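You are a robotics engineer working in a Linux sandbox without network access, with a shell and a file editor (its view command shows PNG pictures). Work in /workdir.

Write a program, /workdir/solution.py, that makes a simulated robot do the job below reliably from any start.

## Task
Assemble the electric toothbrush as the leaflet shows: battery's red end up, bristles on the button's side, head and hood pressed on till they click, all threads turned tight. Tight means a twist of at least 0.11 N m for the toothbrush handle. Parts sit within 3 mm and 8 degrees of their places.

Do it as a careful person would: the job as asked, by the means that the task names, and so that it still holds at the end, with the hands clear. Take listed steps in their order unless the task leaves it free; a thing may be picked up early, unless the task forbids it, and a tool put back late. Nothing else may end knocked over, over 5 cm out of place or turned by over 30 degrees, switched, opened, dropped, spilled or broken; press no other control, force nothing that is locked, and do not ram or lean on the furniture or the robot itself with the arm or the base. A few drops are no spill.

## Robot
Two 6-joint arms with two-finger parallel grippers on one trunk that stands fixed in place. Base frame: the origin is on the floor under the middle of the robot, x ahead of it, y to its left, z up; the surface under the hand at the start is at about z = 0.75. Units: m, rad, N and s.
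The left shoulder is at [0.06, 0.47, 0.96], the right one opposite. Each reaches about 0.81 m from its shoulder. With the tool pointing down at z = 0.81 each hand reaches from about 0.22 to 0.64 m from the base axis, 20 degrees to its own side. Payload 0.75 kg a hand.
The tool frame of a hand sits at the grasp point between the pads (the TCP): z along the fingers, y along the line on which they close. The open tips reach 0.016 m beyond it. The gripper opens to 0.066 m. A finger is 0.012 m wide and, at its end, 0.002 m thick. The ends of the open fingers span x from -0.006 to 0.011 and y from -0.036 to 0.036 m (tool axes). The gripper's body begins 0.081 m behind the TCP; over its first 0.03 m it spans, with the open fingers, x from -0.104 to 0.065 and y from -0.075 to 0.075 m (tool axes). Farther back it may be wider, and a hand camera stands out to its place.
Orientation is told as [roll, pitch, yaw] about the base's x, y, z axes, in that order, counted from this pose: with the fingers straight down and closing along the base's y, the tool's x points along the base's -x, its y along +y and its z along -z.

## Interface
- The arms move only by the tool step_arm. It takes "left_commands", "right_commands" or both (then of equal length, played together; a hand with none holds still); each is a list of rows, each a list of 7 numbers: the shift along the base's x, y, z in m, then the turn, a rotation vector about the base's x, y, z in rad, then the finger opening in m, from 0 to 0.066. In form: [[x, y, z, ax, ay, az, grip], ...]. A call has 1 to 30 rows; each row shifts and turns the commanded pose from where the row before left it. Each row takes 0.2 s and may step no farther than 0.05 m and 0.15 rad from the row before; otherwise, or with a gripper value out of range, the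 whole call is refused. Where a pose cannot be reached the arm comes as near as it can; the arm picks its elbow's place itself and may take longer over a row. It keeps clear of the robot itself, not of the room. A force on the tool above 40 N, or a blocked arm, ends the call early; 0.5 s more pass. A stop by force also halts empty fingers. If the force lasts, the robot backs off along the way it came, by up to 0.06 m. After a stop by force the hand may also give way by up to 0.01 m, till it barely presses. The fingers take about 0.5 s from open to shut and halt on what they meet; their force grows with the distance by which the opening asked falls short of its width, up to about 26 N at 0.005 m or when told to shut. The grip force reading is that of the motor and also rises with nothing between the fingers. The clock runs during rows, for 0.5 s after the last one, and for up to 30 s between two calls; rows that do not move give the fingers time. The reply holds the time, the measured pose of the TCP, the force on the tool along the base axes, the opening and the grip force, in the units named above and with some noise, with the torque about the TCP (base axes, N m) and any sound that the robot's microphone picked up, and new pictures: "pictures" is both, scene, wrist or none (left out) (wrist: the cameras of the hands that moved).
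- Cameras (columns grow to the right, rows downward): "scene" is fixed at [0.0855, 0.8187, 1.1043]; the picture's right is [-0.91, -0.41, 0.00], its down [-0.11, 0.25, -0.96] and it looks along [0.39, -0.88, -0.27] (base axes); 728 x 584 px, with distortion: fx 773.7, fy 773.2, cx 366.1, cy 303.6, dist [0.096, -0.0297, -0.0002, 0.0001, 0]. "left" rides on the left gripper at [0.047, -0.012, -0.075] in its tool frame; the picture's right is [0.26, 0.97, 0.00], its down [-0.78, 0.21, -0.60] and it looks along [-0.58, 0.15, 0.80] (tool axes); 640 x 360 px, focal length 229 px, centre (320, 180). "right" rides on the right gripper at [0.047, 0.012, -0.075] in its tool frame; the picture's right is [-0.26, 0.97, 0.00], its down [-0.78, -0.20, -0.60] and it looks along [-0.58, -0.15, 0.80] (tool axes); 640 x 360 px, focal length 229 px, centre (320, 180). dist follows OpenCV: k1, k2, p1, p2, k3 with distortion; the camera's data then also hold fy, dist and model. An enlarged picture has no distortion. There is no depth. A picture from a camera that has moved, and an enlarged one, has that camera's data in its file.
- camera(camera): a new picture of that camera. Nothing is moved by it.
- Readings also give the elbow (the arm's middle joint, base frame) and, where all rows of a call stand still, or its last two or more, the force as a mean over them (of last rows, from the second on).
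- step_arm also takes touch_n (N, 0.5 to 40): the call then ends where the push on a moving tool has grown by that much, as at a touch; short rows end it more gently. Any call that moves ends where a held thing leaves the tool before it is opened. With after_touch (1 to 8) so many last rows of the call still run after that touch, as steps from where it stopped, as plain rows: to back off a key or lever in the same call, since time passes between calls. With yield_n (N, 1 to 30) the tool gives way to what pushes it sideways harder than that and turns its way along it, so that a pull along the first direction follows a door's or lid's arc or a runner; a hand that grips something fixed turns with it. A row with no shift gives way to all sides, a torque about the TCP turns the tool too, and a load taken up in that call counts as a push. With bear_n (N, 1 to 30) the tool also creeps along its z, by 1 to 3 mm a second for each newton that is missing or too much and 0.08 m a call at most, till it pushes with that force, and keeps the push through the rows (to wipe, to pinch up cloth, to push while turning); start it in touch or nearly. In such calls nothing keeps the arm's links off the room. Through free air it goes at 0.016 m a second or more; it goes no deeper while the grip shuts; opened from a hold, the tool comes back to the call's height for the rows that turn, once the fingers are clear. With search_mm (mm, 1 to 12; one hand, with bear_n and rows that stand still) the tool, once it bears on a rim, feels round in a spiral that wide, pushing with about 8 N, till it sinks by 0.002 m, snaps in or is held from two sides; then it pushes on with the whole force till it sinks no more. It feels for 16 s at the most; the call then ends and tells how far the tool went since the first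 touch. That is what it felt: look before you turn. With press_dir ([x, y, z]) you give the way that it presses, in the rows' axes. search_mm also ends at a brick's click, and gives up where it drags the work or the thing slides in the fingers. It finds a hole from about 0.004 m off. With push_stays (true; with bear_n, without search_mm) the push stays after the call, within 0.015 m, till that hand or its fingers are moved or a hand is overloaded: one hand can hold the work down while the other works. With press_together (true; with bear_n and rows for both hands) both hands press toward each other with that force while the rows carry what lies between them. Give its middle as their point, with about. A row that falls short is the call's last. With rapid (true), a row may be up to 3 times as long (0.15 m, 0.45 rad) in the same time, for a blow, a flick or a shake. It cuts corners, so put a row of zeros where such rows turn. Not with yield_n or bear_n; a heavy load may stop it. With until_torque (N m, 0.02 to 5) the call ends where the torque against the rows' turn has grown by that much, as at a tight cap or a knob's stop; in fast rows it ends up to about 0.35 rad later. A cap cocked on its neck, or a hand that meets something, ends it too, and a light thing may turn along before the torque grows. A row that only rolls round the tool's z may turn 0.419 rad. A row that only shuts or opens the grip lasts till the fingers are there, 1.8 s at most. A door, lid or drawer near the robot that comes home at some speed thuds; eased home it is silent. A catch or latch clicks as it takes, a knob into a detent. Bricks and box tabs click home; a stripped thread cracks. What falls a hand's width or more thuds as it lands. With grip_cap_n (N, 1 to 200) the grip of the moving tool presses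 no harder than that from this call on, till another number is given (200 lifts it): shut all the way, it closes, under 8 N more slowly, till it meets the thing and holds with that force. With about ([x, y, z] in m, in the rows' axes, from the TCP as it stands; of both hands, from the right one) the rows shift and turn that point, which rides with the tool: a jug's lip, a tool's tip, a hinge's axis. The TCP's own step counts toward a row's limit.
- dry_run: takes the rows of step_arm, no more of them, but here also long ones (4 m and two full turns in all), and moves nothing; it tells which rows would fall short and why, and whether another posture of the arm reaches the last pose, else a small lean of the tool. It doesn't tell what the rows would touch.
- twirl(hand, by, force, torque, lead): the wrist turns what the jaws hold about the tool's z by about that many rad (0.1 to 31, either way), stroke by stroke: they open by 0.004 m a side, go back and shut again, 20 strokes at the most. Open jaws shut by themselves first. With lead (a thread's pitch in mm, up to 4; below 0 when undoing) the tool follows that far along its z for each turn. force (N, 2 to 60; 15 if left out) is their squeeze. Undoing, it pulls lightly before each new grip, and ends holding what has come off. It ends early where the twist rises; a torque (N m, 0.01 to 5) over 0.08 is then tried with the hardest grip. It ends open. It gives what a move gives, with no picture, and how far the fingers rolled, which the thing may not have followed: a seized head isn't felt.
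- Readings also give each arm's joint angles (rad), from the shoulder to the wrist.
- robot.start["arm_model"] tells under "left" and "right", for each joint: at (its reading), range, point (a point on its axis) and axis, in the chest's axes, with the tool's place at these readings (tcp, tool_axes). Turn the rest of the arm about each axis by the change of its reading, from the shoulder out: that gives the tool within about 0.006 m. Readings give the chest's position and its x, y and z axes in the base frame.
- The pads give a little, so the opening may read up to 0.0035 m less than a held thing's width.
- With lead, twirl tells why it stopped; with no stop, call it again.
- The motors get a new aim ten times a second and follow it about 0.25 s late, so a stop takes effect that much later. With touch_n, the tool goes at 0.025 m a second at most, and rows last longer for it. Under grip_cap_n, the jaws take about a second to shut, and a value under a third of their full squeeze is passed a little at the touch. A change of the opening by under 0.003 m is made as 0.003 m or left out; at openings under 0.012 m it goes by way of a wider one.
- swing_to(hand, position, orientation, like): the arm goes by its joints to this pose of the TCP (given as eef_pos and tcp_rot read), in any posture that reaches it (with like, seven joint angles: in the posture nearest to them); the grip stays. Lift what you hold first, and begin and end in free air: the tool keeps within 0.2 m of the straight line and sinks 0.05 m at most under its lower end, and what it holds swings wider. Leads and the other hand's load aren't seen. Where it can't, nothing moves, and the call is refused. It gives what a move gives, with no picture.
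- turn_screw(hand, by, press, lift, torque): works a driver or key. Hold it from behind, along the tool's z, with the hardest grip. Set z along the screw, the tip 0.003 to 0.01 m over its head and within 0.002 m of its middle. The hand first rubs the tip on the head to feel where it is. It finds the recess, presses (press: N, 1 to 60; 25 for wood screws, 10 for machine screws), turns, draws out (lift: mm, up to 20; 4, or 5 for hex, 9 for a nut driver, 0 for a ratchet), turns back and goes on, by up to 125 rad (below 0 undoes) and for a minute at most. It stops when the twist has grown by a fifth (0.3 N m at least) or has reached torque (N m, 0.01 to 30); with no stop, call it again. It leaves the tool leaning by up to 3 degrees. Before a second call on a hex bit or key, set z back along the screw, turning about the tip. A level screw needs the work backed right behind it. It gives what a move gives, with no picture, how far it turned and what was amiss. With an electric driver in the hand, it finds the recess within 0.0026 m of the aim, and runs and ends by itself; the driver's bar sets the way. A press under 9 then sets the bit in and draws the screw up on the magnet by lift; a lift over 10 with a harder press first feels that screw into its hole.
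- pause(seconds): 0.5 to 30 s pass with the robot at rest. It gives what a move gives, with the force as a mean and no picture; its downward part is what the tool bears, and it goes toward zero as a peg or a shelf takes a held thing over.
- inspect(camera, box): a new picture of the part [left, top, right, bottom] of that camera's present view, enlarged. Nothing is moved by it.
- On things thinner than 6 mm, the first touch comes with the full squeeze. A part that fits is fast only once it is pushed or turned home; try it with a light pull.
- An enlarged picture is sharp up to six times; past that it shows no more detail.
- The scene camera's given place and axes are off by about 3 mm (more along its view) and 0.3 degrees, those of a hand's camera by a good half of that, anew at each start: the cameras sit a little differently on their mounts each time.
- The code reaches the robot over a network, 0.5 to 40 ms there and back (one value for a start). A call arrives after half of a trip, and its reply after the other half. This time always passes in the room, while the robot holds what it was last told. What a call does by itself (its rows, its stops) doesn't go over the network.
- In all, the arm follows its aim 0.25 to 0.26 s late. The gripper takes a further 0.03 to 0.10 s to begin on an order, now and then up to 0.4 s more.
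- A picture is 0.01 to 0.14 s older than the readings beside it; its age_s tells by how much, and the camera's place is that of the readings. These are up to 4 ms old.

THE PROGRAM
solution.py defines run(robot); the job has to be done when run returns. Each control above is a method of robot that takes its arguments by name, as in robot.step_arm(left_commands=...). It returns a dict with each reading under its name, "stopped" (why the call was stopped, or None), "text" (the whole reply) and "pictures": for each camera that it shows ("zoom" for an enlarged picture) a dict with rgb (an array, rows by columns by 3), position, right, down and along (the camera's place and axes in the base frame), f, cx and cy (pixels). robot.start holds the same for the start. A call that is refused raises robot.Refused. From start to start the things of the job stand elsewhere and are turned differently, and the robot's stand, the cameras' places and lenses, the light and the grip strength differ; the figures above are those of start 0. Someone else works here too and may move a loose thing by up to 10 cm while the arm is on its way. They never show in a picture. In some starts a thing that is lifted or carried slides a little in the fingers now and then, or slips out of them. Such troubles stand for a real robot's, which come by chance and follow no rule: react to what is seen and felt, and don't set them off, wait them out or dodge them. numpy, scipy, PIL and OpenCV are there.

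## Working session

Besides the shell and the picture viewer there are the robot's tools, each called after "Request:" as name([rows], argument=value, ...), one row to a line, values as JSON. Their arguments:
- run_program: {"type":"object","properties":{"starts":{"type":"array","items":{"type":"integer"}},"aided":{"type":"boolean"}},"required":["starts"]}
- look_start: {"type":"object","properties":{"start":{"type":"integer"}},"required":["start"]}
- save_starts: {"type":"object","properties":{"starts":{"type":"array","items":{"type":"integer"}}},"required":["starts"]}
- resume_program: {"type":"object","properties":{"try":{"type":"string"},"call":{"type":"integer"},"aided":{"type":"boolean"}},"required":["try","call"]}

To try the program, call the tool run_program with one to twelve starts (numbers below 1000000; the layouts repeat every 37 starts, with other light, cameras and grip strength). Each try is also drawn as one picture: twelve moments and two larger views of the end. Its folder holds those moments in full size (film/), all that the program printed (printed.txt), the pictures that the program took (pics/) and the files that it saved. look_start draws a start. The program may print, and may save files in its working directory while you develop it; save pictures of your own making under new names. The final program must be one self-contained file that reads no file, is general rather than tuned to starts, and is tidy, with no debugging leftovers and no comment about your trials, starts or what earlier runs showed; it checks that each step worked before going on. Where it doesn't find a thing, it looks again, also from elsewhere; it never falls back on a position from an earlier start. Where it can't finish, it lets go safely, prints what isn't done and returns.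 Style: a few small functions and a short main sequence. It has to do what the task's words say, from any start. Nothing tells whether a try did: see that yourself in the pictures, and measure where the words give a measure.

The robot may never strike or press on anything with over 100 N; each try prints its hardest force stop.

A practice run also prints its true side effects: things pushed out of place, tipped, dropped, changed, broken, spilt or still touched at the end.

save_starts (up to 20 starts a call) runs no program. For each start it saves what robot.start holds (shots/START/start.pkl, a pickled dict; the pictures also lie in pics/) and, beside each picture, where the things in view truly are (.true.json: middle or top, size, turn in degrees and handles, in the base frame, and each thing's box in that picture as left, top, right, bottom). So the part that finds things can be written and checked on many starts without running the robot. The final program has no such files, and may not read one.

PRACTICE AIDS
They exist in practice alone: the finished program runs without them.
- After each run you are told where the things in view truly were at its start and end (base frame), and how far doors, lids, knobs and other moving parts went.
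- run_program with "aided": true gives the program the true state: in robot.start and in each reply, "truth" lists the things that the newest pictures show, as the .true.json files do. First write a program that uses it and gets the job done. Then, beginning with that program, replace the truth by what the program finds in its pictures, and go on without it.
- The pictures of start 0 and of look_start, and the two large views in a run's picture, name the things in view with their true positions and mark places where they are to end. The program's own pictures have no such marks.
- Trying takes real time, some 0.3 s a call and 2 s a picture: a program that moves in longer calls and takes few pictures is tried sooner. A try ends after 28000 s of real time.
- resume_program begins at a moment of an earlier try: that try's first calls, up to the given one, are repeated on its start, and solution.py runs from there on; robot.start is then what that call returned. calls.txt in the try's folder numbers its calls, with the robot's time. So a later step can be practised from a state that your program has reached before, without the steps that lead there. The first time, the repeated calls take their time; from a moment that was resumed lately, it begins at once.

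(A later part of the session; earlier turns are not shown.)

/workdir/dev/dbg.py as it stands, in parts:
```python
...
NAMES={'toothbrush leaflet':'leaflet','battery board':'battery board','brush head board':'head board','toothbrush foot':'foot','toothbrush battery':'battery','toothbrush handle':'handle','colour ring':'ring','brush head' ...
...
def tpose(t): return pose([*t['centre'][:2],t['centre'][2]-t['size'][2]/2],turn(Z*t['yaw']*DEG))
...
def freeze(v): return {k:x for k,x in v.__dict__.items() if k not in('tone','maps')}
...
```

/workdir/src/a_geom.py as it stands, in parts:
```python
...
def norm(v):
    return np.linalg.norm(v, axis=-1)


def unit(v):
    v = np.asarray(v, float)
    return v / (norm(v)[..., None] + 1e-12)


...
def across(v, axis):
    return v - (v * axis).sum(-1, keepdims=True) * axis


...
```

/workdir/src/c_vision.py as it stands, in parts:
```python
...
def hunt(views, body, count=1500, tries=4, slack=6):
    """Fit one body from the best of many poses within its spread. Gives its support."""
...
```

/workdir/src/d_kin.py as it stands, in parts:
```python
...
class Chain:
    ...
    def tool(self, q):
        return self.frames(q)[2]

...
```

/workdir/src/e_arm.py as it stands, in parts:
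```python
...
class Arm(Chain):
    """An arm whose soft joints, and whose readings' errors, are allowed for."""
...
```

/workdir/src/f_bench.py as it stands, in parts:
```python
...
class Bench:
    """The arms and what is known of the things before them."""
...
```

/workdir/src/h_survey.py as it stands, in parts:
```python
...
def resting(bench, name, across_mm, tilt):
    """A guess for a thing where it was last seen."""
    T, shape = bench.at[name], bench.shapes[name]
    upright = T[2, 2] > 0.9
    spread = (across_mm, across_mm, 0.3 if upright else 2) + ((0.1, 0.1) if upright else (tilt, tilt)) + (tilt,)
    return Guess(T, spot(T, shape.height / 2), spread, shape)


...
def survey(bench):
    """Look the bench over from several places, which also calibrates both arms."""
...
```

```bash
cd /workdir && cat src/c_vision.py src/d_kin.py
```

```text
# ------------------------------------------------------------------- vision

class Guess:
    """A pose that is known to within a spread: three shifts (mm), three turns (degrees) about a point."""

    def __init__(self, T, about, spread, shape=None, axes=np.eye(3)):
        self.shape = shape
        self.expect(T, about, spread, axes)

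    def expect(self, T, about, spread, axes=np.eye(3)):
        self.T = self.expected = T
        self.about = np.array(about)
        self.root = np.kron(np.eye(2), axes) * spread * np.repeat([MM, DEG], 3)

    def draw(self, count):
        return nudge(self.T, RNG.normal(size=(count, 6)) @ self.root.T * np.linspace(0, 1.6, count)[:, None] ** 0.3,
                     self.about)


class View(Guess):
    """One picture with its camera, and the edges that it shows."""

    def __init__(self, picture):
        self.rgb, self.f = picture["rgb"], picture["f"]
        self.centre = np.array([picture["cx"], picture["cy"]]) - 0.5
        if "dist" in picture:
            K = np.array([[self.f, 0, self.centre[0]], [0, self.f, self.centre[1]], [0, 0, 1]])
            self.rgb = cv2.undistort(self.rgb, K, np.array(picture["dist"], float))
        u, _, v = np.linalg.svd(np.array([picture[k] for k in ("right", "down", "along")]).T)
        super().__init__(pose(picture["position"], u @ v), picture["position"], (3, 3, 3, 0.3, 0.3, 0.3))
        self.size = np.array(self.rgb.shape[1::-1])
        self.free = np.ones(self.rgb.shape[:2], np.uint8)
        light = self.rgb.astype(np.float32)
        light = np.sqrt(light / max(np.percentile(light, 90), 30) + 0.03)
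        r, g, b = np.moveaxis(light, 2, 0)
        self.tone = cv2.GaussianBlur(np.dstack([(r + g + b) / 3, 1.3 * (r - g), g - b]), (0, 0), 0.8)
        slope = np.abs(np.diff(cv2.blur(self.tone, (1, 5)), axis=1))
        self.grain = max(float(np.median(norm(slope))) * 2.5, 0.002)
        self.maps = {}

    def depth(self, points):
        return (points - self.T[:3, 3]) @ self.T[:3, 2]

    def project(self, points):
        q = (points - self.T[:3, 3]) @ self.T[:3, :3]
        return self.f * q[..., :2] / np.maximum(q[..., 2:], 1e-3) + self.centre

    def ray(self, uv):
        q = (np.asarray(uv, float) - self.centre) / self.f
        return np.concatenate([q, np.ones(q.shape[:-1] + (1,))], -1) @ self.T[:3, :3].T

    def pixels(self, uv):
        """Column, row and whether the picture shows that place."""
        u, v = np.moveaxis(np.clip(np.rint(uv), 0, self.size - 1).astype(int), -1, 0)
        return u, v, (np.minimum(u, v) > 3) & (u < self.size[0] - 4) & (v < self.size[1] - 4) & (self.free[v, u] > 0)

    def cover(self, points):
        """Disregard what the hull of these points covers."""
        if self.depth(points).min() > 3 * MM:
            hull = cv2.convexHull(self.project(points).astype(np.int32))
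            cv2.fillConvexPoly(self.free, hull, 0)
            cv2.polylines(self.free, [hull], True, 0, 7)

    def edge_maps(self, slack):
        """For 12 directions, how clear an edge lies within slack pixels."""
        if slack not in self.maps:
            tone = cv2.GaussianBlur(self.tone, (0, 0), 0.8)
            gx, gy = cv2.Sobel(tone, -1, 1, 0, scale=1 / 8), cv2.Sobel(tone, -1, 0, 1, scale=1 / 8)
            xx, xy, yy = (gx * gx).sum(2), (gx * gy).sum(2), (gy * gy).sum(2)
            maps = []
            for c, s, _ in heading(np.arange(12) * np.pi / 12).astype(np.float32):
                square = np.maximum(xx * c * c + 2 * xy * c * s + yy * s * s, 0)
                crosswise, lengthwise = np.sqrt(square), np.sqrt(np.maximum(xx + yy - square, 0))
                m = np.maximum(crosswise - 1.5 * lengthwise - 0.3 * self.grain, 0) / (crosswise + self.grain)
                m = cv2.dilate(cv2.blur(m * self.free, (3, 3)), np.ones((slack + 1 | 1,) * 2, np.uint8))
                maps.append(cv2.GaussianBlur(m, (0, 0), slack / 2.5))
            self.maps[slack] = np.array(maps, np.float16)
        return self.maps[slack]

    def nearest_edges(self, uv, normal, reach):
        """Distance along each normal to the likeliest edge, and how clear that is."""
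        s = np.arange(-np.ceil(reach) - 1, np.ceil(reach) + 1.1, 0.5)
        profile = 0
        for side in (-3, -1.5, 0, 1.5, 3):
            at = uv[:, None] + normal[:, None] * s[:, None] + (side * normal[:, ::-1] * (1, -1))[:, None]
            profile = profile + cv2.remap(self.tone, at.astype(np.float32), None, cv2.INTER_CUBIC,
                                          borderMode=cv2.BORDER_REPLICATE) / 5
        slope, s = norm(profile[:, 2:] - profile[:, :-2]), s[2:-2]
        before, here, after = slope[:, :-2], slope[:, 1:-1], slope[:, 2:]
        clear = np.maximum(here - 0.6 * self.grain, 0) / (here + self.grain)
        clear *= (here >= before) & (here > after)
        k = np.arange(len(uv)), (clear * np.exp(-1.5 * (s / reach) ** 2)).argmax(1)
        fine = 0.25 * (before[k] - after[k]) / np.minimum(before[k] - 2 * here[k] + after[k], -1e-9)
        return s[k[1]] + np.clip(fine, -0.5, 0.5), clear[k]


def trace(view, shape, poses, coarse=1, alike=False):
    """The outline at each pose: points, pixels, their normals, and which of them the view shows."""
    eye = place(inv(poses[:1] if alike else poses), view.T[:3, 3])
    points, tangents, seen = shape.outline(eye, coarse)
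    if len(eye) == 1:
        seen = seen & ~shape.hides(points, eye)
    points, tangents = place(poses, points), tangents @ np.swapaxes(poses[:, :3, :3], 1, 2)
    uv = view.project(points)
    normal = unit(view.project(points + 1e-4 * tangents) - uv)[..., ::-1] * (1, -1)
    return points, uv, normal, seen & view.pixels(uv)[2]


def rate(views, shape, poses, slack, alike=False):
    """A rough edge score for many poses at once."""
    scores = []
    for batch in np.array_split(poses, len(poses) // 1000 + 1):
        total = count = 0
        for view in views:
            _, uv, normal, seen = trace(view, shape, batch, 4, alike)
            u, v, _ = view.pixels(uv)
            direction = np.rint(bearing(normal) * 12 / np.pi).astype(int) % 12
            total = total + (view.edge_maps(slack)[direction, v, u] * seen).sum(1, float)
            count = count + seen.sum(1)
        scores.append(total / (count + 8))
    return np.concatenate(scores)


def edge_terms(view, body, others, reach):
    """Normal equations for a step that lays the body's outline on the edges, and its support."""
    points, uv, normal, seen = (a[0] for a in trace(view, body.shape, body.T[None]))
    for other in others:
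        seen &= ~other.shape.hides(place(inv(other.T), points[None]), place(inv(other.T), view.T[None, :3, 3]))[0]
    if seen.sum() < 5:
        return np.zeros((6, 6)), np.zeros(6), (0, 0)
    points, uv, normal = points[seen], uv[seen], normal[seen]
    miss, clear = view.nearest_edges(uv, normal, reach)
    weight = clear * np.clip(1 - (miss / reach) ** 2, 0, 1) ** 2
    push = np.c_[normal * view.f, -((uv - view.centre) * normal).sum(1)] @ view.T[:3, :3].T
    push /= view.depth(points)[:, None]
    J = np.c_[push, np.cross(points - body.about, push)]
    A = J.T * weight / reach ** 2
    return A @ J, A @ miss, (weight.sum(), seen.sum())


def adjust(views, bodies, reaches=(4, 3, 2.5, 2, 2), cameras=True):
    """Fit the bodies, and the cameras with them, to the edges. Gives each body's support from 0 to 1."""
    guesses = list(bodies) + list(views) * cameras
    for reach in reaches:
        H, g = np.zeros((len(guesses), 6, len(guesses), 6)), np.zeros((len(guesses), 6))
        tally = np.zeros((len(bodies), len(views), 2))
        for i, guess in enumerate(guesses):
            H[i, :, i] = inv(guess.root @ guess.root.T)
            g[i] = H[i, :, i] @ offset(guess.expected, guess.T, guess.about)
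        for i, body in enumerate(bodies):
            others = [b for b in bodies if b is not body and norm(b.about - body.about) < 0.15]
            for k, view in enumerate(views):
                A, b, tally[i, k] = edge_terms(view, body, others, reach)
                lever = np.eye(6)
                lever[:3, 3:] = np.cross(np.eye(3), body.about - view.about).T
                links = [(i, np.eye(6)), (len(bodies) + k, -lever)][:1 + cameras]
                for m, P in links:
                    g[m] += P.T @ b
                    for n, Q in links:
                        H[m, :, n] += P.T @ A @ Q
        steps = np.linalg.solve(H.reshape(g.size, g.size), g.ravel()).reshape(-1, 6)
        for i, guess in enumerate(guesses):
            guess.T, guess.certainty = nudge(guess.T, steps[i], guess.about), H[i, :, i]
    return tally[..., 0].sum(1) / (tally[..., 1].sum(1) + 25)


def hunt(views, body, count=1500, tries=4, slack=6):
    """Fit one body from the best of many poses within its spread. Gives its support."""
    poses = body.draw(count)
    results = []
    for body.T in poses[np.argsort(-rate(views, body.shape, poses, slack, alike=True))[:tries]]:
        support, = adjust(views, [body], (1.5 * slack, slack, 4, 3, 2.5, 2, 2), cameras=False)
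        results.append((support, body.T))
    support, body.T = max(results, key=lambda result: result[0])
    return support


def register(view, shape, T, count=1500):
    """Move the camera so that it sees the shape at T. Gives the support."""
    body = Guess(T, view.about, 1, shape)
    body.root = view.root
    support = hunt([view], body, count)
    view.T = T @ inv(body.T) @ view.T
    return support

# --------------------------------------------------------------- kinematics

TOOL_DOWN = np.diag([-1.0, 1.0, -1.0])
WRIST_TO_TOOL = np.array([[0.0, 0, 1], [0, 1, 0], [-1, 0, 0]])
UPPER_ARM, FOREARM, HAND = np.hypot(0.0595, 0.3), 0.3, 0.1997
ELBOW_BEND = np.arctan2(0.0595, 0.3)
LOW = np.array([-3.05, -1.81, 0.035, -3.05, -1.83, -3.05])
HIGH = np.array([3.05, 1.22, 3.1, 3.05, 2.19, 3.05])


class Chain:
    """The joints of one arm; the left arm mirrors the right."""

    def __init__(self, shoulder, mirror):
        self.shoulder, self.mirror = np.array(shoulder), mirror

    def frames(self, q):
        """The joints' axes and points, and the tool's pose."""
        q = np.asarray(q, float)
        waist = spin(Z, self.mirror * q[..., 0])
        lean = q[..., 1] + ELBOW_BEND
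        elbow = self.shoulder + UPPER_ARM * (waist @ spin(Y, lean))[..., 2]
        forearm = waist @ spin(Y, q[..., 1] + q[..., 2] - np.pi / 2)
        wrist = elbow + FOREARM * forearm[..., 0]
        rolled = forearm @ spin(X, self.mirror * q[..., 3])
        hand = rolled @ spin(Y, q[..., 4]) @ spin(X, self.mirror * q[..., 5])
        axes = [self.mirror * waist[..., 2], waist[..., 1], waist[..., 1],
                self.mirror * forearm[..., 0], rolled[..., 1], self.mirror * hand[..., 0]]
        points = [self.shoulder + 0 * elbow, self.shoulder + 0 * elbow, elbow, wrist, wrist, wrist]
        return np.stack(axes, -2), np.stack(points, -2), pose(wrist + HAND * hand[..., 0], hand @ WRIST_TO_TOOL)

    def tool(self, q):
        return self.frames(q)[2]

    def jacobian(self, q):
        axes, points, T = self.frames(q)
        return np.swapaxes(np.concatenate([np.cross(axes, T[..., None, :3, 3] - points), axes], -1), -1, -2)

    def solve(self, T, bend, stretch=False):
        """Joint angles for tool poses, with the wrist bent to that sign; NaN where out of reach, unless stretched."""
        d = spot(T, -HAND) - self.shoulder
        waist, far = bearing(d), np.clip(norm(d), 0.1, UPPER_ARM + FOREARM - MM)
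        rise = np.arccos((UPPER_ARM ** 2 + far ** 2 - FOREARM ** 2) / (2 * UPPER_ARM * far))
        inner = np.arccos((UPPER_ARM ** 2 + FOREARM ** 2 - far ** 2) / (2 * UPPER_ARM * FOREARM))
        shoulder, elbow = angle(d, Z) - rise - ELBOW_BEND, np.pi - inner + ELBOW_BEND
        forearm = spin(Z, waist) @ spin(Y, shoulder + elbow - np.pi / 2)
        M = np.swapaxes(forearm, -1, -2) @ T[..., :3, :3] @ WRIST_TO_TOOL.T
        pitch = bend * np.arccos(np.clip(M[..., 0, 0], -1, 1))
        roll = np.arctan2(bend * M[..., 1, 0], -bend * M[..., 2, 0])
        twist = np.arctan2(bend * M[..., 0, 1], bend * M[..., 0, 2])
        q = np.stack([self.mirror * waist, shoulder, elbow, self.mirror * roll, pitch, self.mirror * twist], -1)
        return np.where((stretch | (far == norm(d)))[..., None], q, np.nan)
```

```bash
cd /workdir && cat src/e_arm.py
```

```text
# --------------------------------------------------------------------- arms

WIDE = 66 * MM
PLAY = np.array([2, 13, 8, 4, 5, 3]) * 1e-3
STIFFNESS = np.array([150, 300, 250, 60, 130, 20])
BIAS_SPREAD = np.r_[[0.003] * 3, [0.006] * 3, [0.025] * 6, [0.03, 0.03, 0.05, 0.1, 0.1, 0.01], [0.0007] * 3, [0.004] * 3]

# Balls (x, y, z, radius) in the tool's frame; a finger's y counts from its pad.
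FINGER_BALLS = np.array([(0.5, 1, 14, 1.7), (7.5, 1, 14, 1.7), (-1, 2.5, 8, 2.8), (8, 2.5, 8, 2.8), (-3, 5, 0, 4.5),
                         (9, 5, 0, 4.5), (-4, 8, -10, 7), (9, 8, -10, 7), (-6, 12, -22, 10), (11, 12, -22, 10),
                         (-8, 16, -36, 14), (14, 16, -36, 14), (-10, 17, -58, 16), (11, 17, -58, 16)]) * MM
HAND_BALLS = np.array([(x, y, -91, 24) for x in (-13, 13) for y in (-60, -30, 0, 30, 60)]
                      + [(50, -8, -76, 23), (50, 8, -76, 23), (42, 0, -105, 28), (-55, 0, -110, 35), (-87, 0, -110, 38),
                         (0, 0, -125, 42), (0, 0, -165, 48), (0, 0, -205, 52)]) * MM
FINGER_HULLS = [np.array(hull) * MM for hull in (
    [(-1, 0, 15), (9, 0, 15), (9, 3, 15), (16, 1, -22), (16.5, 18, -22), (-14, 3, -22), (-14, 18, -22)],
    [(x, y, z) for y in (4, 24) for x, z in ((15, -22), (21, -27), (25, -33), (25.5, -39), (23, -46),
                                             (-14, -22), (-22, -40), (-22, -68), (22, -68))])]


class Arm(Chain):
    """An arm whose soft joints, and whose readings' errors, are allowed for."""

    def __init__(self, robot, side, mirror):
        super().__init__([0.06, -0.47 * mirror, 0.96], mirror)
        self.robot, self.side, self.grip = robot, side, WIDE
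        self.note(robot.start)
        self.aim, self.sag, self.drift = self.reading, np.array([0, -16, -7, 0, 0, 0]) * 1e-3, np.zeros(6)
        self.lens = View(robot.start["pictures"][side])
        self.mount = self.told_mount = self.lens.T = inv(self.reading) @ self.lens.T
        for hull in self.finger_hulls(pose()):
            self.lens.cover(hull)
        self.bias, self.doubt, self.sightings, self.tweak = 0 * BIAS_SPREAD, np.diag(BIAS_SPREAD ** 2), [], pose()
        self.load = self.hold = None

    def note(self, reply):
        position, angles, joints, self.gap = (reply[f"{self.side}_{key}"]
                                              for key in ("eef_pos", "tcp_rot", "joint angles", "finger_gap"))
        self.reply, self.q = reply, np.delete(joints, 2)
        self.reading = pose(position, Rotation.from_euler("xyz", angles).as_matrix() @ TOOL_DOWN)

    # What the readings mean

    def model(self, q, bias=None):
        """Where the tool truly is at these joint readings."""
        bias = self.bias if bias is None else bias
        axes, points, T = self.frames(q)
        lever = np.cross(axes, spot(T, -0.1)[..., None, :] - points)[..., 2]
        T = self.tool(q + bias[6:12] + bias[12:18] * lever)
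        return nudge(T, bias[:6], self.shoulder) @ pose(bias[18:21], turn(bias[21:]))

    def error(self, q):
        return inv(self.tool(q)) @ self.model(q) @ self.tweak

    @property
    def T(self):
        return self.reading @ self.error(self.q)

    def reach(self, T, bend=None):
        """The joint readings at which the tool truly is at T; NaN where out of reach."""
        bend = bend or np.sign(self.q[4])
        q = self.solve(T, bend, stretch=True)
        for _ in range(3):
            told = T @ inv(self.error(q))
            q = self.solve(told, bend, stretch=True)
        return self.solve(told, bend)

    def sensitivity(self, q):
        """How the camera's pose follows from each term of the bias."""
        C = self.model(q) @ self.mount
        return np.stack([offset(self.model(q, self.bias + d) @ self.mount, C, C[:3, 3]) * 1e5
                         for d in np.eye(len(self.bias)) * 1e-5], 1)

    def calibrate(self):
        """Fit the bias to all views whose true pose was found."""
        scatter = np.diag(np.repeat([0.6 * MM, 0.12 * DEG], 3) ** 2)
        self.tweak = pose()
        for _ in range(3):
            H, g = np.diag(BIAS_SPREAD ** -2.0), -self.bias / BIAS_SPREAD ** 2
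            for view in self.sightings:
                C = view.reading @ self.error(view.q) @ self.mount
                J = self.sensitivity(view.q)
                weighted = J.T @ inv(inv(view.certainty) + scatter)
                H, g = H + weighted @ J, g + weighted @ offset(view.T, C, C[:3, 3])
            self.doubt = inv(H)
            self.bias = self.bias + self.doubt @ g

    def place_camera(self, view):
        """Give a view of this hand's camera its likely true pose."""
        view.q, view.reading = self.q, view.T @ inv(self.told_mount)
        view.T = view.expected = view.reading @ self.error(self.q) @ self.mount
        view.about = view.T[:3, 3]
        J = self.sensitivity(self.q)
        view.root = np.linalg.cholesky(J @ self.doubt @ J.T + np.diag(np.repeat([MM, 0.25 * DEG], 3) ** 2))

    def trust(self, view):
        """Take the pose found for this view as true, for moves near it."""
        self.tweak = self.tweak @ inv(view.reading @ self.error(view.q)) @ view.T @ inv(self.mount)

    def find_fingers(self, view):
        """Find from the open fingers how the camera sits on the hand."""
        view.free[:], view.maps = 1, {}
        view.expect(self.mount, self.mount[:3, 3], (1.7, 1.7, 1.7, 0.15, 0.15, 0.15))
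        if register(view, OPEN_FINGERS, pose()) > 0.5:
            self.mount = self.lens.T = view.T
            return True

    def balls(self, q, gap):
        """Centres and radii of balls that enclose the arm."""
        finger = FINGER_BALLS + (0, gap / 2, 0, 0)
        local = np.vstack([finger, finger * (1, -1, 1, 1), HAND_BALLS])
        joints = self.frames(q)[1]
        forearm = joints[..., 2:3, :] + np.linspace(0, 0.85, 5)[:, None] * (joints[..., 3:4, :] - joints[..., 2:3, :])
        centres = np.concatenate([place(self.model(q) @ self.tweak, local[:, :3]), forearm], -2)
        return centres, np.r_[local[:, 3], [0.06] * 5]

    def finger_hulls(self, T):
        return [place(T, (hull + Y * self.gap / 2) * (1, side, 1)) for hull in FINGER_HULLS for side in (1, -1)]

    # Moving

    def act(self, control, **arguments):
        try:
            self.note(getattr(self.robot, control)(**arguments))
        except self.robot.Refused as refusal:
            raise Mishap(f"the {self.side} arm refused a move: {refusal}")
        if self.reply["stopped"] or any("out of reach" in key for key in self.reply):
            self.aim = self.reading
            raise Mishap(f"the {self.side} arm stopped: {self.reply['stopped'] or 'out of reach'}")

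    def lead(self, q, before):
        """The aim that brings the joints to q: past it by their sag, and by their play in the way they go."""
        self.drift = np.where(np.abs(q - before) > 1e-3, np.sign(q - before), self.drift)
        return q + self.sag + PLAY * self.drift

    def learn_sag(self, aim, before):
        went = np.abs(self.q - before) > 3 * PLAY
        self.sag = np.where(went, np.clip(aim - self.q - PLAY * self.drift, -0.05, 0.05), self.sag)

    def swing(self, q):
        before, aim = self.q, self.lead(q, self.q)
        self.aim = self.tool(aim)
        self.act("swing_to", hand=self.side, position=self.aim[:3, 3].tolist(), like=np.insert(aim, 2, 0).tolist(),
                 orientation=Rotation.from_matrix(self.aim[:3, :3] @ TOOL_DOWN).as_euler("xyz").tolist())
        self.learn_sag(aim, before)

    def follow(self, aims, **options):
        for first in range(0, len(aims), 30):
            rows = []
            for aim in aims[first:first + 30]:
                rows.append([*offset(aim, self.aim, self.aim[:3, 3]).tolist(), self.grip])
                self.aim = aim
            self.act("step_arm", **{self.side + "_commands": rows}, **options)

    def glide(self, *goals, pace=8 * MM):
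        """Go in straight lines through these true poses."""
        T, q, aims = self.T, self.q, []
        for goal in goals:
            step = offset(goal, T, T[:3, 3])
            count = int(max(norm(step[:3]) / pace, norm(step[3:]) / 0.08)) + 1
            for following in self.reach(nudge(T, np.linspace(0, step, count + 1)[1:], T[:3, 3])):
                if not np.abs(following - q).max() < 0.5:
                    raise Mishap(f"the {self.side} arm cannot go straight there")
                aims.append(self.lead(following, q))
                q = following
            T = goal
        self.follow(self.tool(aims))

    def shift(self, *steps, pace=8 * MM):
        """Shift the aim without turning it, which the arm follows the most finely."""
        T, aims = self.T, [self.aim]
        told = self.tool(self.reach(moved(T, np.vstack([0 * Z, np.eye(3) * MM]))))[:, :3, 3]
        for step in np.array(steps) @ (told[1:] - told[0]) / MM:
            if not np.isfinite(step).all():
                raise Mishap(f"the {self.side} arm is stretched out")
            count = int(norm(step) / pace) + 1
            aims += list(moved(aims[-1], np.linspace(0, step, count + 1)[1:]))
        self.follow(aims[1:])

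    def miss(self, T, point):
        return place(T, point) - place(self.T, point)

    def settle(self, T, point, way, tolerance):
        """Bring a point of the tool to its place in T, always arriving along the way, so that friction acts alike."""
        run = 22 * MM * way
        if norm(offset(T, self.T, T[:3, 3])[3:]) > 0.8 * DEG or norm(self.miss(T, point)) > 4 * MM:
            self.glide(moved(T, -run), T)
        for _ in range(4):
            miss = self.miss(T, point)
            if norm(across(miss, way)) < tolerance and abs(miss @ way) < 1.5 * MM:
                break
            self.shift(miss - run, run, pace=12 * MM)

    def fingers(self, opening, **options):
        self.grip = float(np.clip(opening, 0, WIDE))
        self.follow([self.aim], **options)
```

```bash
cd /workdir && cat src/f_bench.py src/h_survey.py dev/dbg.py dev/e6.py dev/x.sh dev/b.sh
```

```text
# ------------------------------------------------- the bench and ways over it

LANDMARKS = ("leaflet", "battery board", "head board")
PLATFORM = (pose((0, 0, 0.6)), np.array([0.19, 0.7, 0.24]), 0)
UNEXPLORED = (pose((0.5, 0, DESK)), np.array([0.5, 0.7, 0.1]), 0)
PARKED = np.array([0.2, -0.35, 1.75, 0, 1.5, 0.2])
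SIGHT = unit([-0.18, 0, 1])


def distance(solids, points):
    """How far each point is from the nearest solid."""
    least = np.full(points.shape[:-1], np.inf)
    for T, half, radius in solids:
        a, b, c = np.moveaxis(np.abs((points - T[:3, 3]) @ T[:3, :3]) - half, -1, 0)
        side = np.hypot(np.maximum(a, 0), np.maximum(b, 0)) + np.minimum(np.maximum(a, b), 0) - radius
        least = np.minimum(least, np.hypot(np.maximum(side, 0), np.maximum(c, 0)) + np.minimum(np.maximum(side, c), 0))
    return least


def core(shape, count=7):
    """Points on a part's axis, from end to end."""
    return np.linspace(0, shape.height, count)[:, None] * Z


def awkwardness(q):
    """A cost for postures near the joints' limits, a stretched elbow or a straight wrist; inf beyond them."""
    cost = (0.3 * q[..., 3] ** 2 + 0.03 * q[..., 5] ** 2 + 8 * np.maximum(0.7 - np.abs(q[..., 4]), 0) ** 2
            + 2 * np.maximum(1.0 - q[..., 2], 0) ** 2)
    allowed = ((q > LOW + 0.1) & (q < HIGH - 0.1)).all(-1) & (q[..., 2] > 0.55) & (np.abs(q[..., 4]) > 0.25)
    return np.where(allowed, cost, np.inf)


def postures(arm, T):
    """The easier of the two postures for each true pose, and its cost."""
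    q = np.stack([arm.reach(T, bend) for bend in (1, -1)])
    cost = awkwardness(q)
    return np.where((cost[0] <= cost[1])[..., None], *q), cost.min(0)


class Bench:
    """The arms and what is known of the things before them."""

    def __init__(self, robot):
        self.robot = robot
        self.arms = [Arm(robot, "left", -1), Arm(robot, "right", 1)]
        self.shapes, self.at, self.scene_fix = dict(SHAPES), {}, pose()
        self.fixed = [PLATFORM, UNEXPLORED]

    def other(self, arm):
        return self.arms[arm is self.arms[0]]

    def group(self, names):
        return Group([(self.shapes[name], T) for name, T in self.at.items() if name in names])

    def room(self, points, skip=()):
        """How far each point is from the desk and from the things on it."""
        solids = self.fixed + self.group(set(self.at) - set(skip)).solids
        return np.minimum(distance(solids, points), points[..., 2] - DESK)

    def clearance(self, arm, q, gap, skip=()):
        """How far the arm is from all things in each posture; its body is counted a little larger."""
        centres, radii = arm.balls(q, gap)
        return (self.room(centres, skip) - radii - np.clip(radii - 8 * MM, 0, 4 * MM)).min(-1)

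    def leeway(self, arm, q):
        """The clearance with the arm's load and the other arm counted in."""
        least = self.clearance(arm, q, arm.gap)
        if arm.load:
            shape = self.shapes[arm.load]
            axis = place(arm.model(q) @ arm.tweak @ arm.hold, core(shape))
            least = np.minimum(least, self.room(axis).min(-1) - shape.radius)
        return np.minimum(least, self.between_arms(arm, q))

    def between_arms(self, arm, q):
        (mine, r), (theirs, s) = arm.balls(q, arm.gap), self.other(arm).balls(self.other(arm).q, WIDE)
        return (norm(mine[..., r > 0.012, None, :] - theirs[s > 0.012]) - s[s > 0.012] - r[r > 0.012, None]).min(
            (-1, -2)) - 0.03

    def route(self, arm, goal):
        """Postures that lead to the goal by the lowest clear way, or None."""
        ends = np.array([arm.q, goal])
        tools, spare = arm.model(ends), self.leeway(arm, ends)

        def clear(a, b):
            q = np.linspace(a, b, int(np.abs(a - b).max() / 0.035) + 3)
            away = norm(arm.model(q)[:, None, :3, 3] - tools[:, :3, 3])
            return (self.leeway(arm, q) > np.minimum((spare - 2 * MM + 0.2 * away).min(1), 20 * MM)).all()

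        def detours(q, T):
            inward = unit(across(arm.shoulder - T[:3, 3], Z))
            steps = np.array([Z * up + inward * back for up in (0.03, 0.06, 0.1, 0.15, 0.22) for back in (0, 0.06, 0.15)])
            ways = zip(norm(steps), arm.reach(moved(T, steps), np.sign(q[4])))
            return [(0, q)] + [(c, w) for c, w in ways if ((w > LOW) & (w < HIGH)).all() and clear(q, w)]

        if clear(*ends):
            return [goal]
        outs, ins = (detours(q, T) for q, T in zip(ends, tools))
        for _, a, b in sorted(((c + d, a, b) for c, a in outs for d, b in ins), key=lambda way: way[0]):
            if clear(a, b):
                return [q for q in (a, b) if np.abs(q - ends).max(1).min() > 0] + [goal]

    def travel(self, arm, goal):
        way = self.route(arm, goal)
        if way is None and np.abs(self.other(arm).q - PARKED).max() > 0.1 and goal is not PARKED:
            self.travel(self.other(arm), PARKED)
            way = self.route(arm, goal)
        if way is None:
            raise Mishap(f"the {arm.side} arm has no clear way")
        for q in way:
            arm.swing(q)

    def area(self, step):
        """A grid over the desk in front of the leaflet and beside it."""
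        grid = np.mgrid[-0.46:0.46:step, -0.34:0:step, :1].reshape(3, -1).T
        points = place(self.at["leaflet"], grid)
        return points[distance(self.group(["leaflet"]).solids, points + Z * 5 * MM) > 3 * MM]

    def viewpoints(self, arm, points, near, far, count=600):
        """Clear postures from which the hand's camera sees one of the points above its fingers, and their costs."""
        point = RNG.choice(np.reshape(points, (-1, 3)), count)
        swing, tilt, roll, away = RNG.uniform((-0.9, 0, -np.pi, near), (0.9, 1.2, np.pi, far), (count, 4)).T
        R = spin(Z, bearing(point - arm.shoulder) + swing) @ spin(Y, -tilt) @ TOOL_DOWN @ spin(Z, roll)
        q, cost = postures(arm, pose(point - R @ arm.mount[:3, 3] - R @ SIGHT * away[:, None], R))
        q, cost = q[cost < 2], cost[cost < 2]
        clear = self.clearance(arm, q, WIDE) > 0.025
        return q[clear], cost[clear]

    # Pictures

    def picture(self, arm=None, region=None):
        """A view from a hand's camera, or the scene camera; enlarged to a region of points, or None if it misses it."""
        camera = arm.side if arm else "scene"
        if region is None:
            view = View(self.robot.camera(camera=camera)["pictures"][camera])
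        else:
            lens, in_hand = arm.lens, place(inv(arm.T), region)
            uv = np.clip(lens.project(in_hand), 0, lens.size)
            if lens.depth(in_hand).max() < 0 or np.ptp(uv, axis=0).min() == 0:
                return None
            half = lens.size / 2 * np.clip(((np.ptp(uv, axis=0) + 10) / lens.size).max(), 1 / 6, 1)
            middle = np.clip((uv.min(0) + uv.max(0)) / 2, half, lens.size - half)
            box = np.rint(np.r_[middle - half, middle + half]).astype(int).tolist()
            view = View(self.robot.inspect(camera=camera, box=box)["pictures"]["zoom"])
        if arm:
            arm.place_camera(view)
        else:
            view.told = view.T
            view.T = view.expected = self.scene_fix @ view.T
        self.cover_arms(view, arm, np.inf if region is None else view.depth(region.mean(0)))
        return view

    def cover_arms(self, view, owner, depth):
        ring = heading(np.arange(10) * np.pi / 5) @ view.T[:3, :3].T
        for arm in self.arms:
            if arm is owner:
                hulls = arm.finger_hulls(view.T @ inv(arm.mount))
            else:
                hulls = [c + r * ring for c, r in zip(*arm.balls(arm.q, arm.gap)) if view.depth(c) < depth]
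            for hull in hulls:
                view.cover(hull)


# ------------------------------------------------------------ getting to know

def resting(bench, name, across_mm, tilt):
    """A guess for a thing where it was last seen."""
    T, shape = bench.at[name], bench.shapes[name]
    upright = T[2, 2] > 0.9
    spread = (across_mm, across_mm, 0.3 if upright else 2) + ((0.1, 0.1) if upright else (tilt, tilt)) + (tilt,)
    return Guess(T, spot(T, shape.height / 2), spread, shape)


def take_bearings(bench, arm):
    """A wide view, which also teaches the arm its errors if the landmarks are found in it."""
    view = bench.picture(arm)
    landmarks = bench.group(LANDMARKS + ("foot",))
    body = Guess(pose(), view.about, (1e-3,) * 6, landmarks)
    if register(view, landmarks, pose(), 2500) > 0.25:
        adjust([view], [body], (2,))
        arm.sightings.append(view)
        arm.calibrate()
        return view


def scan(bench, arm, count):
    """Go to postures that differ and that show the most of the desk, and yield at each."""
    points = bench.area(0.03)
    interest = np.exp(-(norm(points - arm.shoulder) / 0.8) ** 6) * (1 + 3 * (points[:, 0] < bench.at["leaflet"][0, 3] - 0.09))
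    visited = np.empty((0, 6))
    for _ in range(count):
        q, cost = bench.viewpoints(arm, points[interest > np.median(interest)], 0.26, 0.38)
        in_hand = place(inv(arm.model(q)), points)
        shown = arm.lens.pixels(arm.lens.project(in_hand))[2] * np.minimum(0.33 / norm(in_hand - arm.mount[:3, 3]), 1) ** 2
        gain = shown @ interest
        novelty = norm((q[:, None] - visited) * (2, 1, 1, 1, 1, 0.3)).min(1, initial=1.3)
        best = np.argmax(3 * gain / gain.max() + novelty - 0.5 * cost)
        interest, visited = interest * (1 - 0.7 * shown[best]), np.vstack([visited, q[best]])
        bench.travel(arm, q[best])
        yield


def survey(bench):
    """Look the bench over from several places, which also calibrates both arms."""
    views = [bench.picture()]
    for name in LANDMARKS + ("foot",):
        find(bench, name, views)
    fingertips = np.array([(10, 50, 16), (10, -50, 16), (-15, 0, -20)]) * MM
    for arm in bench.arms:
        known = False
        for _ in scan(bench, arm, 5):
            known = known or arm.find_fingers(bench.picture(arm, place(arm.T, fingertips)))
            views.append(take_bearings(bench, arm))
        bench.travel(arm, PARKED)
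    views = [view for view in views if view] + [bench.picture()]
    bodies = {name: resting(bench, name, 4, 1) for name in bench.at}
    adjust(views, list(bodies.values()), (5, 4, 4, 3, 3, 2.5, 2, 2, 2))
    bench.at = {name: body.T for name, body in bodies.items()}
    bench.scene_fix = views[-1].T @ inv(views[-1].told)
    for arm in bench.arms:
        arm.calibrate()
    return views
import pickle, glob, json, sys, time
np.set_printoptions(precision=3, suppress=True, linewidth=200)
def bright(rgb): return np.clip((rgb[:,:,::-1]/max(np.percentile(rgb,98),20))**.75*255,0,255).astype('uint8').copy()
def overlay(view,items,zoom=1,im=None,r=12):
    im=bright(view.rgb) if im is None else im
    im[view.free==0,0]=90
    if zoom!=1: im=cv2.resize(im,None,fx=zoom,fy=zoom,interpolation=cv2.INTER_CUBIC)
    for shape,T in items:
        _,uv,n,seen=(a[0] for a in trace(view,shape,T[None]))
        if seen.sum()==0: continue
        miss,clear=view.nearest_edges(uv[seen],n[seen],2.5)
        for p,m,c in zip(uv[seen],miss,clear):
            cv2.circle(im,tuple(np.round(((p+.5)*zoom-.5)*16).astype(int).tolist()),r,(0,255,0) if c>.25 and abs(m)<1.5 else (0,0,255),-1,cv2.LINE_AA,4)
    return im
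def tile(ims,cols,path,size=None):
    if size: ims=[cv2.resize(i,None,fx=min(size[0]/i.shape[1],size[1]/i.shape[0]),fy=min(size[0]/i.shape[1],size[1]/i.shape[0]),interpolation=cv2.INTER_AREA) for i in ims]
    H=max(i.shape[0] for i in ims); W=max(i.shape[1] for i in ims)
    ims=[np.pad(i,((0,H-i.shape[0]),(0,W-i.shape[1]),(0,0))) for i in ims]; ims+=[ims[0]*0]*(-len(ims)%cols)
    cv2.imwrite(path,np.vstack([np.hstack(ims[i:i+cols]) for i in range(0,len(ims),cols)]))
NAMES={'toothbrush leaflet':'leaflet','battery board':'battery board','brush head board':'head board','toothbrush foot':'foot','toothbrush battery':'battery','toothbrush handle':'handle','colour ring':'ring','brush head':'head','toothbrush hood':'hood'}
def truth(s):
    th={}
    for c in ('scene','left','right'):
        for t in json.load(open(f'/workdir/shots/{s%37}/pics/000_{c}.true.json'))['things']: 
            if t['name'] in NAMES: th[NAMES[t['name']]]=t
    return th
def tpose(t): return pose([*t['centre'][:2],t['centre'][2]-t['size'][2]/2],turn(Z*t['yaw']*DEG))
read=lambda r,h: pose(r[h+'_eef_pos'],Rotation.from_euler('xyz',r[h+'_tcp_rot']).as_matrix()@TOOL_DOWN)
def freeze(v): return {k:x for k,x in v.__dict__.items() if k not in('tone','maps')}
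def thaw(d):
    T=d['T']; v=View(dict(rgb=d['rgb'],f=d['f'],cx=d['centre'][0]+.5,cy=d['centre'][1]+.5,position=T[:3,3],right=T[:3,0],down=T[:3,1],along=T[:3,2]))
    v.__dict__.update({k:x for k,x in d.items() if k not in('grain',)}); return v
def find(bench,name,views):
    t=[t for t in bench.robot.start['truth'] if NAMES.get(t['name'])==name]
    if not t: print('no truth',name); return
    bench.at[name]=tpose(t[0]); b=resting(bench,name,4,1); s=hunt(views,b); bench.at[name]=b.T
_reg=register; ALL=[]
def register(view,shape,T,count=1500):
    s=_reg(view,shape,T,count); ALL.append(round(float(s),2)); return s
def run(robot):
    bench=Bench(robot); views=survey(bench); print(ALL)
    for a in bench.arms:
        e=np.array([offset(v.T,C,C[:3,3])*1e3 for v in a.sightings for C in [v.reading@a.error(v.q)@a.mount]]); print(np.abs(e).max(0).round(1),end='')
    pickle.dump(([freeze(v) for v in views],bench.at),open('survey.pkl','wb'))
#!/bin/bash
# run a dev script on top of the library
cd /workdir; cat src/[a-y]_*.py dev/dbg.py "$1" > tmp/_x.py; shift; python3 tmp/_x.py "$@"
#!/bin/bash
cd /workdir; cat src/[a-y]_*.py dev/dbg.py "$@" > solution.py; python3 -m pyflakes solution.py 2>/dev/null | grep -v "imported but\|redefinition" | head; python3 -c "import ast;ast.parse(open('solution.py').read())"
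```

```bash
cd /workdir && cat > dev/e7.py <<'EOF'
def find(bench,name,views):
    t=[t for t in bench.robot.start['truth'] if NAMES.get(t['name'])==name]
    if not t: print('no truth',name); return
    bench.at[name]=tpose(t[0]); b=resting(bench,name,4,1); s=hunt(views,b); bench.at[name]=b.T
_sw=Arm.swing
def swing(self,q):
    q0=self.q.copy(); aim0=self.aim
    path=self.tool(np.linspace(q0,q,30))[:,:3,3]; d=unit(path[-1]-path[0]); dev=norm(across(path-path[0],d)).max(); sink=min(path[0,2],path[-1,2])-path[:,2].min()
    try: _sw(self,q); print('ok',round(dev,2),round(sink,2),end='; ')
    except Mishap as e:
        print('\nREF',self.side,q0.round(2),q.round(2),'dev',round(dev,2),'sink',round(sink,2),path[0],path[-1])
        self.aim=aim0
        for w in np.linspace(q0,q,4)[1:]:
            try: _sw(self,w); print('part ok',np.abs(self.q-w).max().round(2))
            except Mishap as e: print('part refused',w.round(2),str(e)[-60:])
Arm.swing=swing
def run(robot):
    try:
        bench=Bench(robot); views=survey(bench)
        pickle.dump(([freeze(v) for v in views],bench.at),open('survey.pkl','wb'))
    except Exception as e: print('EXC',repr(e)[:200])
EOF
dev/b.sh dev/e7.py
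```

```text
(no output)
```

Request:
run_program(starts=[42,43,45,46,48], aided=true)

```text
start 42: the program ran to its end; ended at 38 s after 29 calls; force stops 0; side effects: none; picture: runs/012_start42/film.png
truly, at the start (base frame, m): toothbrush foot middle [0.369, -0.039, 0.768], turned -75.0 degrees; toothbrush battery middle [0.357, 0.152, 0.783], turned 74.0 degrees; colour ring middle [0.384, -0.124, 0.77], turned -90.0 degrees; toothbrush handle middle [0.33, 0.083, 0.771], turned -3.0 degrees; brush head middle [0.383, -0.184, 0.79], turned -90.0 degrees; toothbrush hood middle [0.299, -0.263, 0.762], turned -7.0 degrees; toothbrush leaflet middle [0.549, 0.005, 0.883], turned -87.0 degrees; battery board middle [0.359, 0.145, 0.767], turned -85.0 degrees; brush head board middle [0.384, -0.184, 0.762], turned -90.0 degrees; hand soap pump middle [0.726, -0.186, 0.937], slid to -0.0 (shut 0.0, open 0.013); hand soap bottle collar middle [0.734, -0.193, 0.836], turned -132.0 degrees; pointed cap middle [0.727, -0.065, 0.841], turned -90.0 degrees; hand soap bottle middle [0.734, -0.193, 0.828], turned -132.0 degrees; round cap middle [0.733, -0.099, 0.829], turned -82.0 degrees; saline bottle middle [0.727, -0.065, 0.787], turned -90.0 degrees; cooling lotion bottle middle [0.733, -0.099, 0.788], turned -82.0 degrees
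truly, at the end (base frame, m): toothbrush foot middle [0.369, -0.039, 0.768], turned -75.0 degrees; toothbrush battery middle [0.357, 0.152, 0.783], turned 74.0 degrees; colour ring middle [0.384, -0.124, 0.77], turned -90.0 degrees; toothbrush handle middle [0.33, 0.083, 0.771], turned -3.0 degrees; brush head middle [0.383, -0.184, 0.79], turned -90.0 degrees; toothbrush hood middle [0.299, -0.263, 0.762], turned -7.0 degrees; brush head board middle [0.384, -0.184, 0.762], turned -90.0 degrees
truly, parts that move: hand soap pump slides from 0 (shut) to 13 (open) mm: -0 at the start, -0 to -0 on the way, -0 at the end; right desk drawer slides from 0 (shut) to 350 (open) mm: 0 at the start, 0 to 0 on the way, 0 at the end
ok 0.01 0.0; ok 0.05 0.0; ok 0.09 0.0; 
REF left [ 1.57  0.41  1.62 -0.53  1.    1.49] [ 2.05 -1.01  2.76 -0.44  1.57  1.03] dev 0.08 sink 0.0 [ 0.146 -0.004  0.901] [0.117 0.394 0.939]
part ok 0.01
part ok 0.01
part refused [ 2.05 -1.01  2.76 -0.44  1.57  1.03] eft arm refused a move: it found no way there; nothing moved
ok 0.04 0.0; ok 0.06 0.0; ok 0.01 0.0; ok 0.05 0.0; ok 0.01 0.0; ok 0.09 0.0; ok 0.04 0.0; ok 0.06 0.0;

start 43: the program ran to its end; ended at 40 s after 30 calls; force stops 0; side effects: none; picture: runs/012_start43/film.png
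truly, at the start (base frame, m): toothbrush foot middle [0.416, 0.066, 0.768], turned -87.0 degrees; toothbrush battery middle [0.42, 0.248, 0.775], turned 124.0 degrees; colour ring middle [0.38, -0.049, 0.77], turned -111.0 degrees; toothbrush handle middle [0.324, 0.226, 0.771], turned -83.0 degrees; brush head middle [0.358, -0.105, 0.79], turned -111.0 degrees; toothbrush hood middle [0.36, -0.164, 0.77], turned 152.0 degrees; brush head board middle [0.359, -0.105, 0.762], turned -111.0 degrees; battery board middle [0.359, 0.259, 0.767], turned -93.0 degrees; toothbrush leaflet middle [0.553, 0.02, 0.883], turned -91.0 degrees
truly, at the end (base frame, m): toothbrush foot middle [0.416, 0.066, 0.768], turned -87.0 degrees; toothbrush battery middle [0.42, 0.248, 0.775], turned 124.0 degrees; colour ring middle [0.38, -0.049, 0.77], turned -111.0 degrees; toothbrush handle middle [0.324, 0.226, 0.771], turned -83.0 degrees; brush head middle [0.358, -0.105, 0.79], turned -111.0 degrees; toothbrush hood middle [0.36, -0.164, 0.77], turned 152.0 degrees; battery board middle [0.359, 0.259, 0.767], turned -93.0 degrees
truly, parts that move: right desk drawer slides from 0 (shut) to 350 (open) mm: 0 at the start, 0 to 0 on the way, 0 at the end
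ok 0.0 0.0; ok 0.02 0.0; ok 0.09 0.0; ok 0.1 0.0; ok 0.04 0.0; ok 0.05 0.0; ok 0.09 0.0; ok 0.0 0.0; ok 0.01 0.0; ok 0.03 0.0; ok 0.02 0.0; 
REF right [0.99 0.93 0.67 0.56 1.24 0.99] [ 2.67 -1.22  2.95 -0.4   1.86  0.85] dev 0.28 sink 0.0 [0.325 0.118 0.92 ] [ 0.139 -0.426  0.906]
part ok 0.01
part ok 0.01
part refused [ 2.67 -1.22  2.95 -0.4   1.86  0.85] ght arm refused a move: it found no way there; nothing moved
ok 0.1 0.0;

start 45: the program ran to its end; ended at 39 s after 30 calls; force stops 0; side effects: none; picture: runs/012_start45/film.png
truly, at the start (base frame, m): toothbrush foot middle [0.389, 0.067, 0.768], turned -78.0 degrees; toothbrush battery middle [0.399, 0.116, 0.757], turned -114.0 degrees; colour ring middle [0.341, -0.047, 0.77], turned -75.0 degrees; toothbrush handle middle [0.258, 0.177, 0.763], turned -127.0 degrees; brush head middle [0.355, -0.105, 0.79], turned -75.0 degrees; toothbrush hood middle [0.371, -0.163, 0.8], turned -75.0 degrees; battery board middle [0.372, 0.26, 0.767], turned -97.0 degrees; brush head board middle [0.356, -0.105, 0.762], turned -75.0 degrees; toothbrush leaflet middle [0.552, 0.05, 0.883], turned -88.0 degrees
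truly, at the end (base frame, m): toothbrush foot middle [0.389, 0.067, 0.768], turned -78.0 degrees; toothbrush battery middle [0.399, 0.116, 0.757], turned -114.0 degrees; colour ring middle [0.341, -0.047, 0.77], turned -75.0 degrees; toothbrush handle middle [0.258, 0.177, 0.763], turned -127.0 degrees; brush head middle [0.355, -0.105, 0.79], turned -75.0 degrees; toothbrush hood middle [0.371, -0.163, 0.8], turned -75.0 degrees; battery board middle [0.372, 0.26, 0.767], turned -97.0 degrees; crumpled tissue middle [0.622, 0.419, 0.757], its own corners [[0.555, 0.432, 0.76], [0.608, 0.355, 0.758], [0.688, 0.399, 0.756], [0.653, 0.486, 0.755]], 74% lying open
truly, parts that move: right desk drawer slides from 0 (shut) to 350 (open) mm: 0 at the start, 0 to 0 on the way, 0 at the end; hand soap pump slides from 0 (shut) to 13 (open) mm: -0 at the start, -0 to -0 on the way, -0 at the end
ok 0.03 0.0; ok 0.02 0.0; ok 0.04 0.0; ok 0.08 0.0; ok 0.0 0.0; 
REF left [1.19 0.46 1.31 0.05 1.19 1.03] [ 0.3  -1.12  2.76 -0.14  1.29 -0.82] dev 0.13 sink 0.0 [ 0.245 -0.014  0.947] [0.16  0.466 0.93 ]
part ok 0.01
part ok 0.01
part refused [ 0.3  -1.12  2.76 -0.14  1.29 -0.82] eft arm refused a move: it found no way there; nothing moved
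ok 0.01 0.0; ok 0.03 0.0; ok 0.06 0.0; ok 0.08 0.0; ok 0.07 0.0; ok 0.1 0.0; ok 0.01 0.0;

start 46: the program ran to its end; ended at 44 s after 34 calls; force stops 0; side effects: none; picture: runs/012_start46/film.png
truly, at the start (base frame, m): toothbrush foot middle [0.368, 0.104, 0.768], turned -90.0 degrees; toothbrush battery middle [0.286, 0.323, 0.783], turned 41.0 degrees; colour ring middle [0.32, -0.003, 0.77], turned -91.0 degrees; toothbrush handle middle [0.369, 0.314, 0.763], turned 23.0 degrees; brush head middle [0.319, -0.063, 0.79], turned -91.0 degrees; toothbrush hood middle [0.297, -0.107, 0.77], turned 43.0 degrees; brush head board middle [0.319, -0.063, 0.762], turned -91.0 degrees; toothbrush leaflet middle [0.506, 0.124, 0.883], turned -92.0 degrees; battery board middle [0.308, 0.274, 0.767], turned -62.0 degrees; hand soap pump middle [0.676, -0.086, 0.937], slid to -0.0 (shut 0.0, open 0.013); hand soap bottle collar middle [0.684, -0.093, 0.836], turned -132.0 degrees; hand soap bottle middle [0.684, -0.093, 0.828], turned -132.0 degrees; round cap middle [0.684, 0.0, 0.829], turned -82.0 degrees; cooling lotion bottle middle [0.684, 0.0, 0.788], turned -82.0 degrees; saline bottle middle [0.677, 0.035, 0.787], turned -90.0 degrees
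truly, at the end (base frame, m): toothbrush foot middle [0.368, 0.104, 0.768], turned -90.0 degrees; toothbrush battery middle [0.286, 0.323, 0.783], turned 41.0 degrees; colour ring middle [0.32, -0.003, 0.77], turned -91.0 degrees; toothbrush handle middle [0.369, 0.314, 0.763], turned 23.0 degrees; brush head middle [0.319, -0.063, 0.79], turned -91.0 degrees; toothbrush hood middle [0.297, -0.107, 0.77], turned 43.0 degrees; battery board middle [0.308, 0.274, 0.767], turned -62.0 degrees; crumpled tissue middle [0.572, 0.419, 0.757], its own corners [[0.505, 0.432, 0.76], [0.558, 0.355, 0.758], [0.638, 0.399, 0.756], [0.603, 0.486, 0.755]], 74% lying open; toothbrush leaflet middle [0.506, 0.124, 0.883], turned -92.0 degrees
truly, parts that move: hand soap pump slides from 0 (shut) to 13 (open) mm: -0 at the start, -0 to -0 on the way, -0 at the end; right desk drawer slides from 0 (shut) to 350 (open) mm: 0 at the start, 0 to 0 on the way, 0 at the end
ok 0.03 0.0; ok 0.03 0.01; 
REF left [ 1.02  0.01  2.07 -0.28  0.61 -2.5 ] [-1.1  -1.22  2.79  0.29  1.47 -2.67] dev 0.14 sink 0.0 [0.304 0.135 0.937] [0.138 0.496 0.929]
part ok 0.01
part ok 0.01
part refused [-1.1  -1.22  2.79  0.29  1.47 -2.67] eft arm refused a move: it found no way there; nothing moved
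ok 0.14 0.0; ok 0.0 0.0; ok 0.0 0.0; 
REF left [ 1.29  0.27  1.55 -0.27  1.    2.96] [-1.28 -0.82  2.8   0.74  1.11  2.76] dev 0.16 sink 0.0 [0.239 0.009 0.975] [0.211 0.556 0.932]
part ok 0.01
part ok 0.0
part refused [-1.28 -0.82  2.8   0.74  1.11  2.76] eft arm refused a move: it found no way there; nothing moved
ok 0.01 0.0; ok 0.01 0.0; ok 0.03 0.0; ok 0.03 0.0; ok 0.05 0.0; ok 0.11 0.0; ok 0.14 0.0;

start 48: the program ran to its end; ended at 39 s after 31 calls; force stops 0; side effects: none; picture: runs/012_start48/film.png
truly, at the start (base frame, m): toothbrush foot middle [0.549, 0.203, 0.768], turned -86.0 degrees; toothbrush battery middle [0.489, 0.377, 0.783], turned -85.0 degrees; colour ring middle [0.476, 0.092, 0.77], turned -75.0 degrees; toothbrush handle middle [0.517, 0.31, 0.771], turned -172.0 degrees; brush head middle [0.491, 0.034, 0.79], turned -75.0 degrees; toothbrush hood middle [0.494, -0.056, 0.77], turned 30.0 degrees; brush head board middle [0.491, 0.034, 0.762], turned -75.0 degrees; battery board middle [0.501, 0.347, 0.767], turned -98.0 degrees; toothbrush leaflet middle [0.695, 0.172, 0.883], turned -87.0 degrees; right desk drawer middle [0.54, 0.197, 0.649], slid to 0.0 (shut 0.0, open 0.35)
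truly, at the end (base frame, m): toothbrush foot middle [0.549, 0.203, 0.768], turned -86.0 degrees; toothbrush battery middle [0.489, 0.377, 0.783], turned -85.0 degrees; colour ring middle [0.476, 0.092, 0.77], turned -75.0 degrees; toothbrush handle middle [0.517, 0.31, 0.771], turned -172.0 degrees; brush head middle [0.491, 0.034, 0.79], turned -75.0 degrees; toothbrush hood middle [0.494, -0.056, 0.77], turned 30.0 degrees; battery board middle [0.501, 0.347, 0.767], turned -98.0 degrees
truly, parts that move: right desk drawer slides from 0 (shut) to 350 (open) mm: 0 at the start, 0 to 0 on the way, 0 at the end
ok 0.03 0.0; 
REF left [ 0.46 -0.39  2.54 -0.61  0.96 -0.25] [ 1.22  0.52  1.3  -0.46  1.12  1.06] dev 0.08 sink 0.0 [0.294 0.459 0.922] [ 0.317 -0.005  0.936]
part ok 0.02
part ok 0.0
part refused [ 1.22  0.52  1.3  -0.46  1.12  1.06] eft arm refused a move: it found no way there; nothing moved
ok 0.05 0.0; ok 0.06 0.0; ok 0.04 0.0; ok 0.04 0.0; ok 0.0 0.0; ok 0.02 0.0; ok 0.03 0.0; ok 0.03 0.01; ok 0.0 0.0; ok 0.03 0.02; ok 0.0 0.0; ok 0.05 0.0;
```

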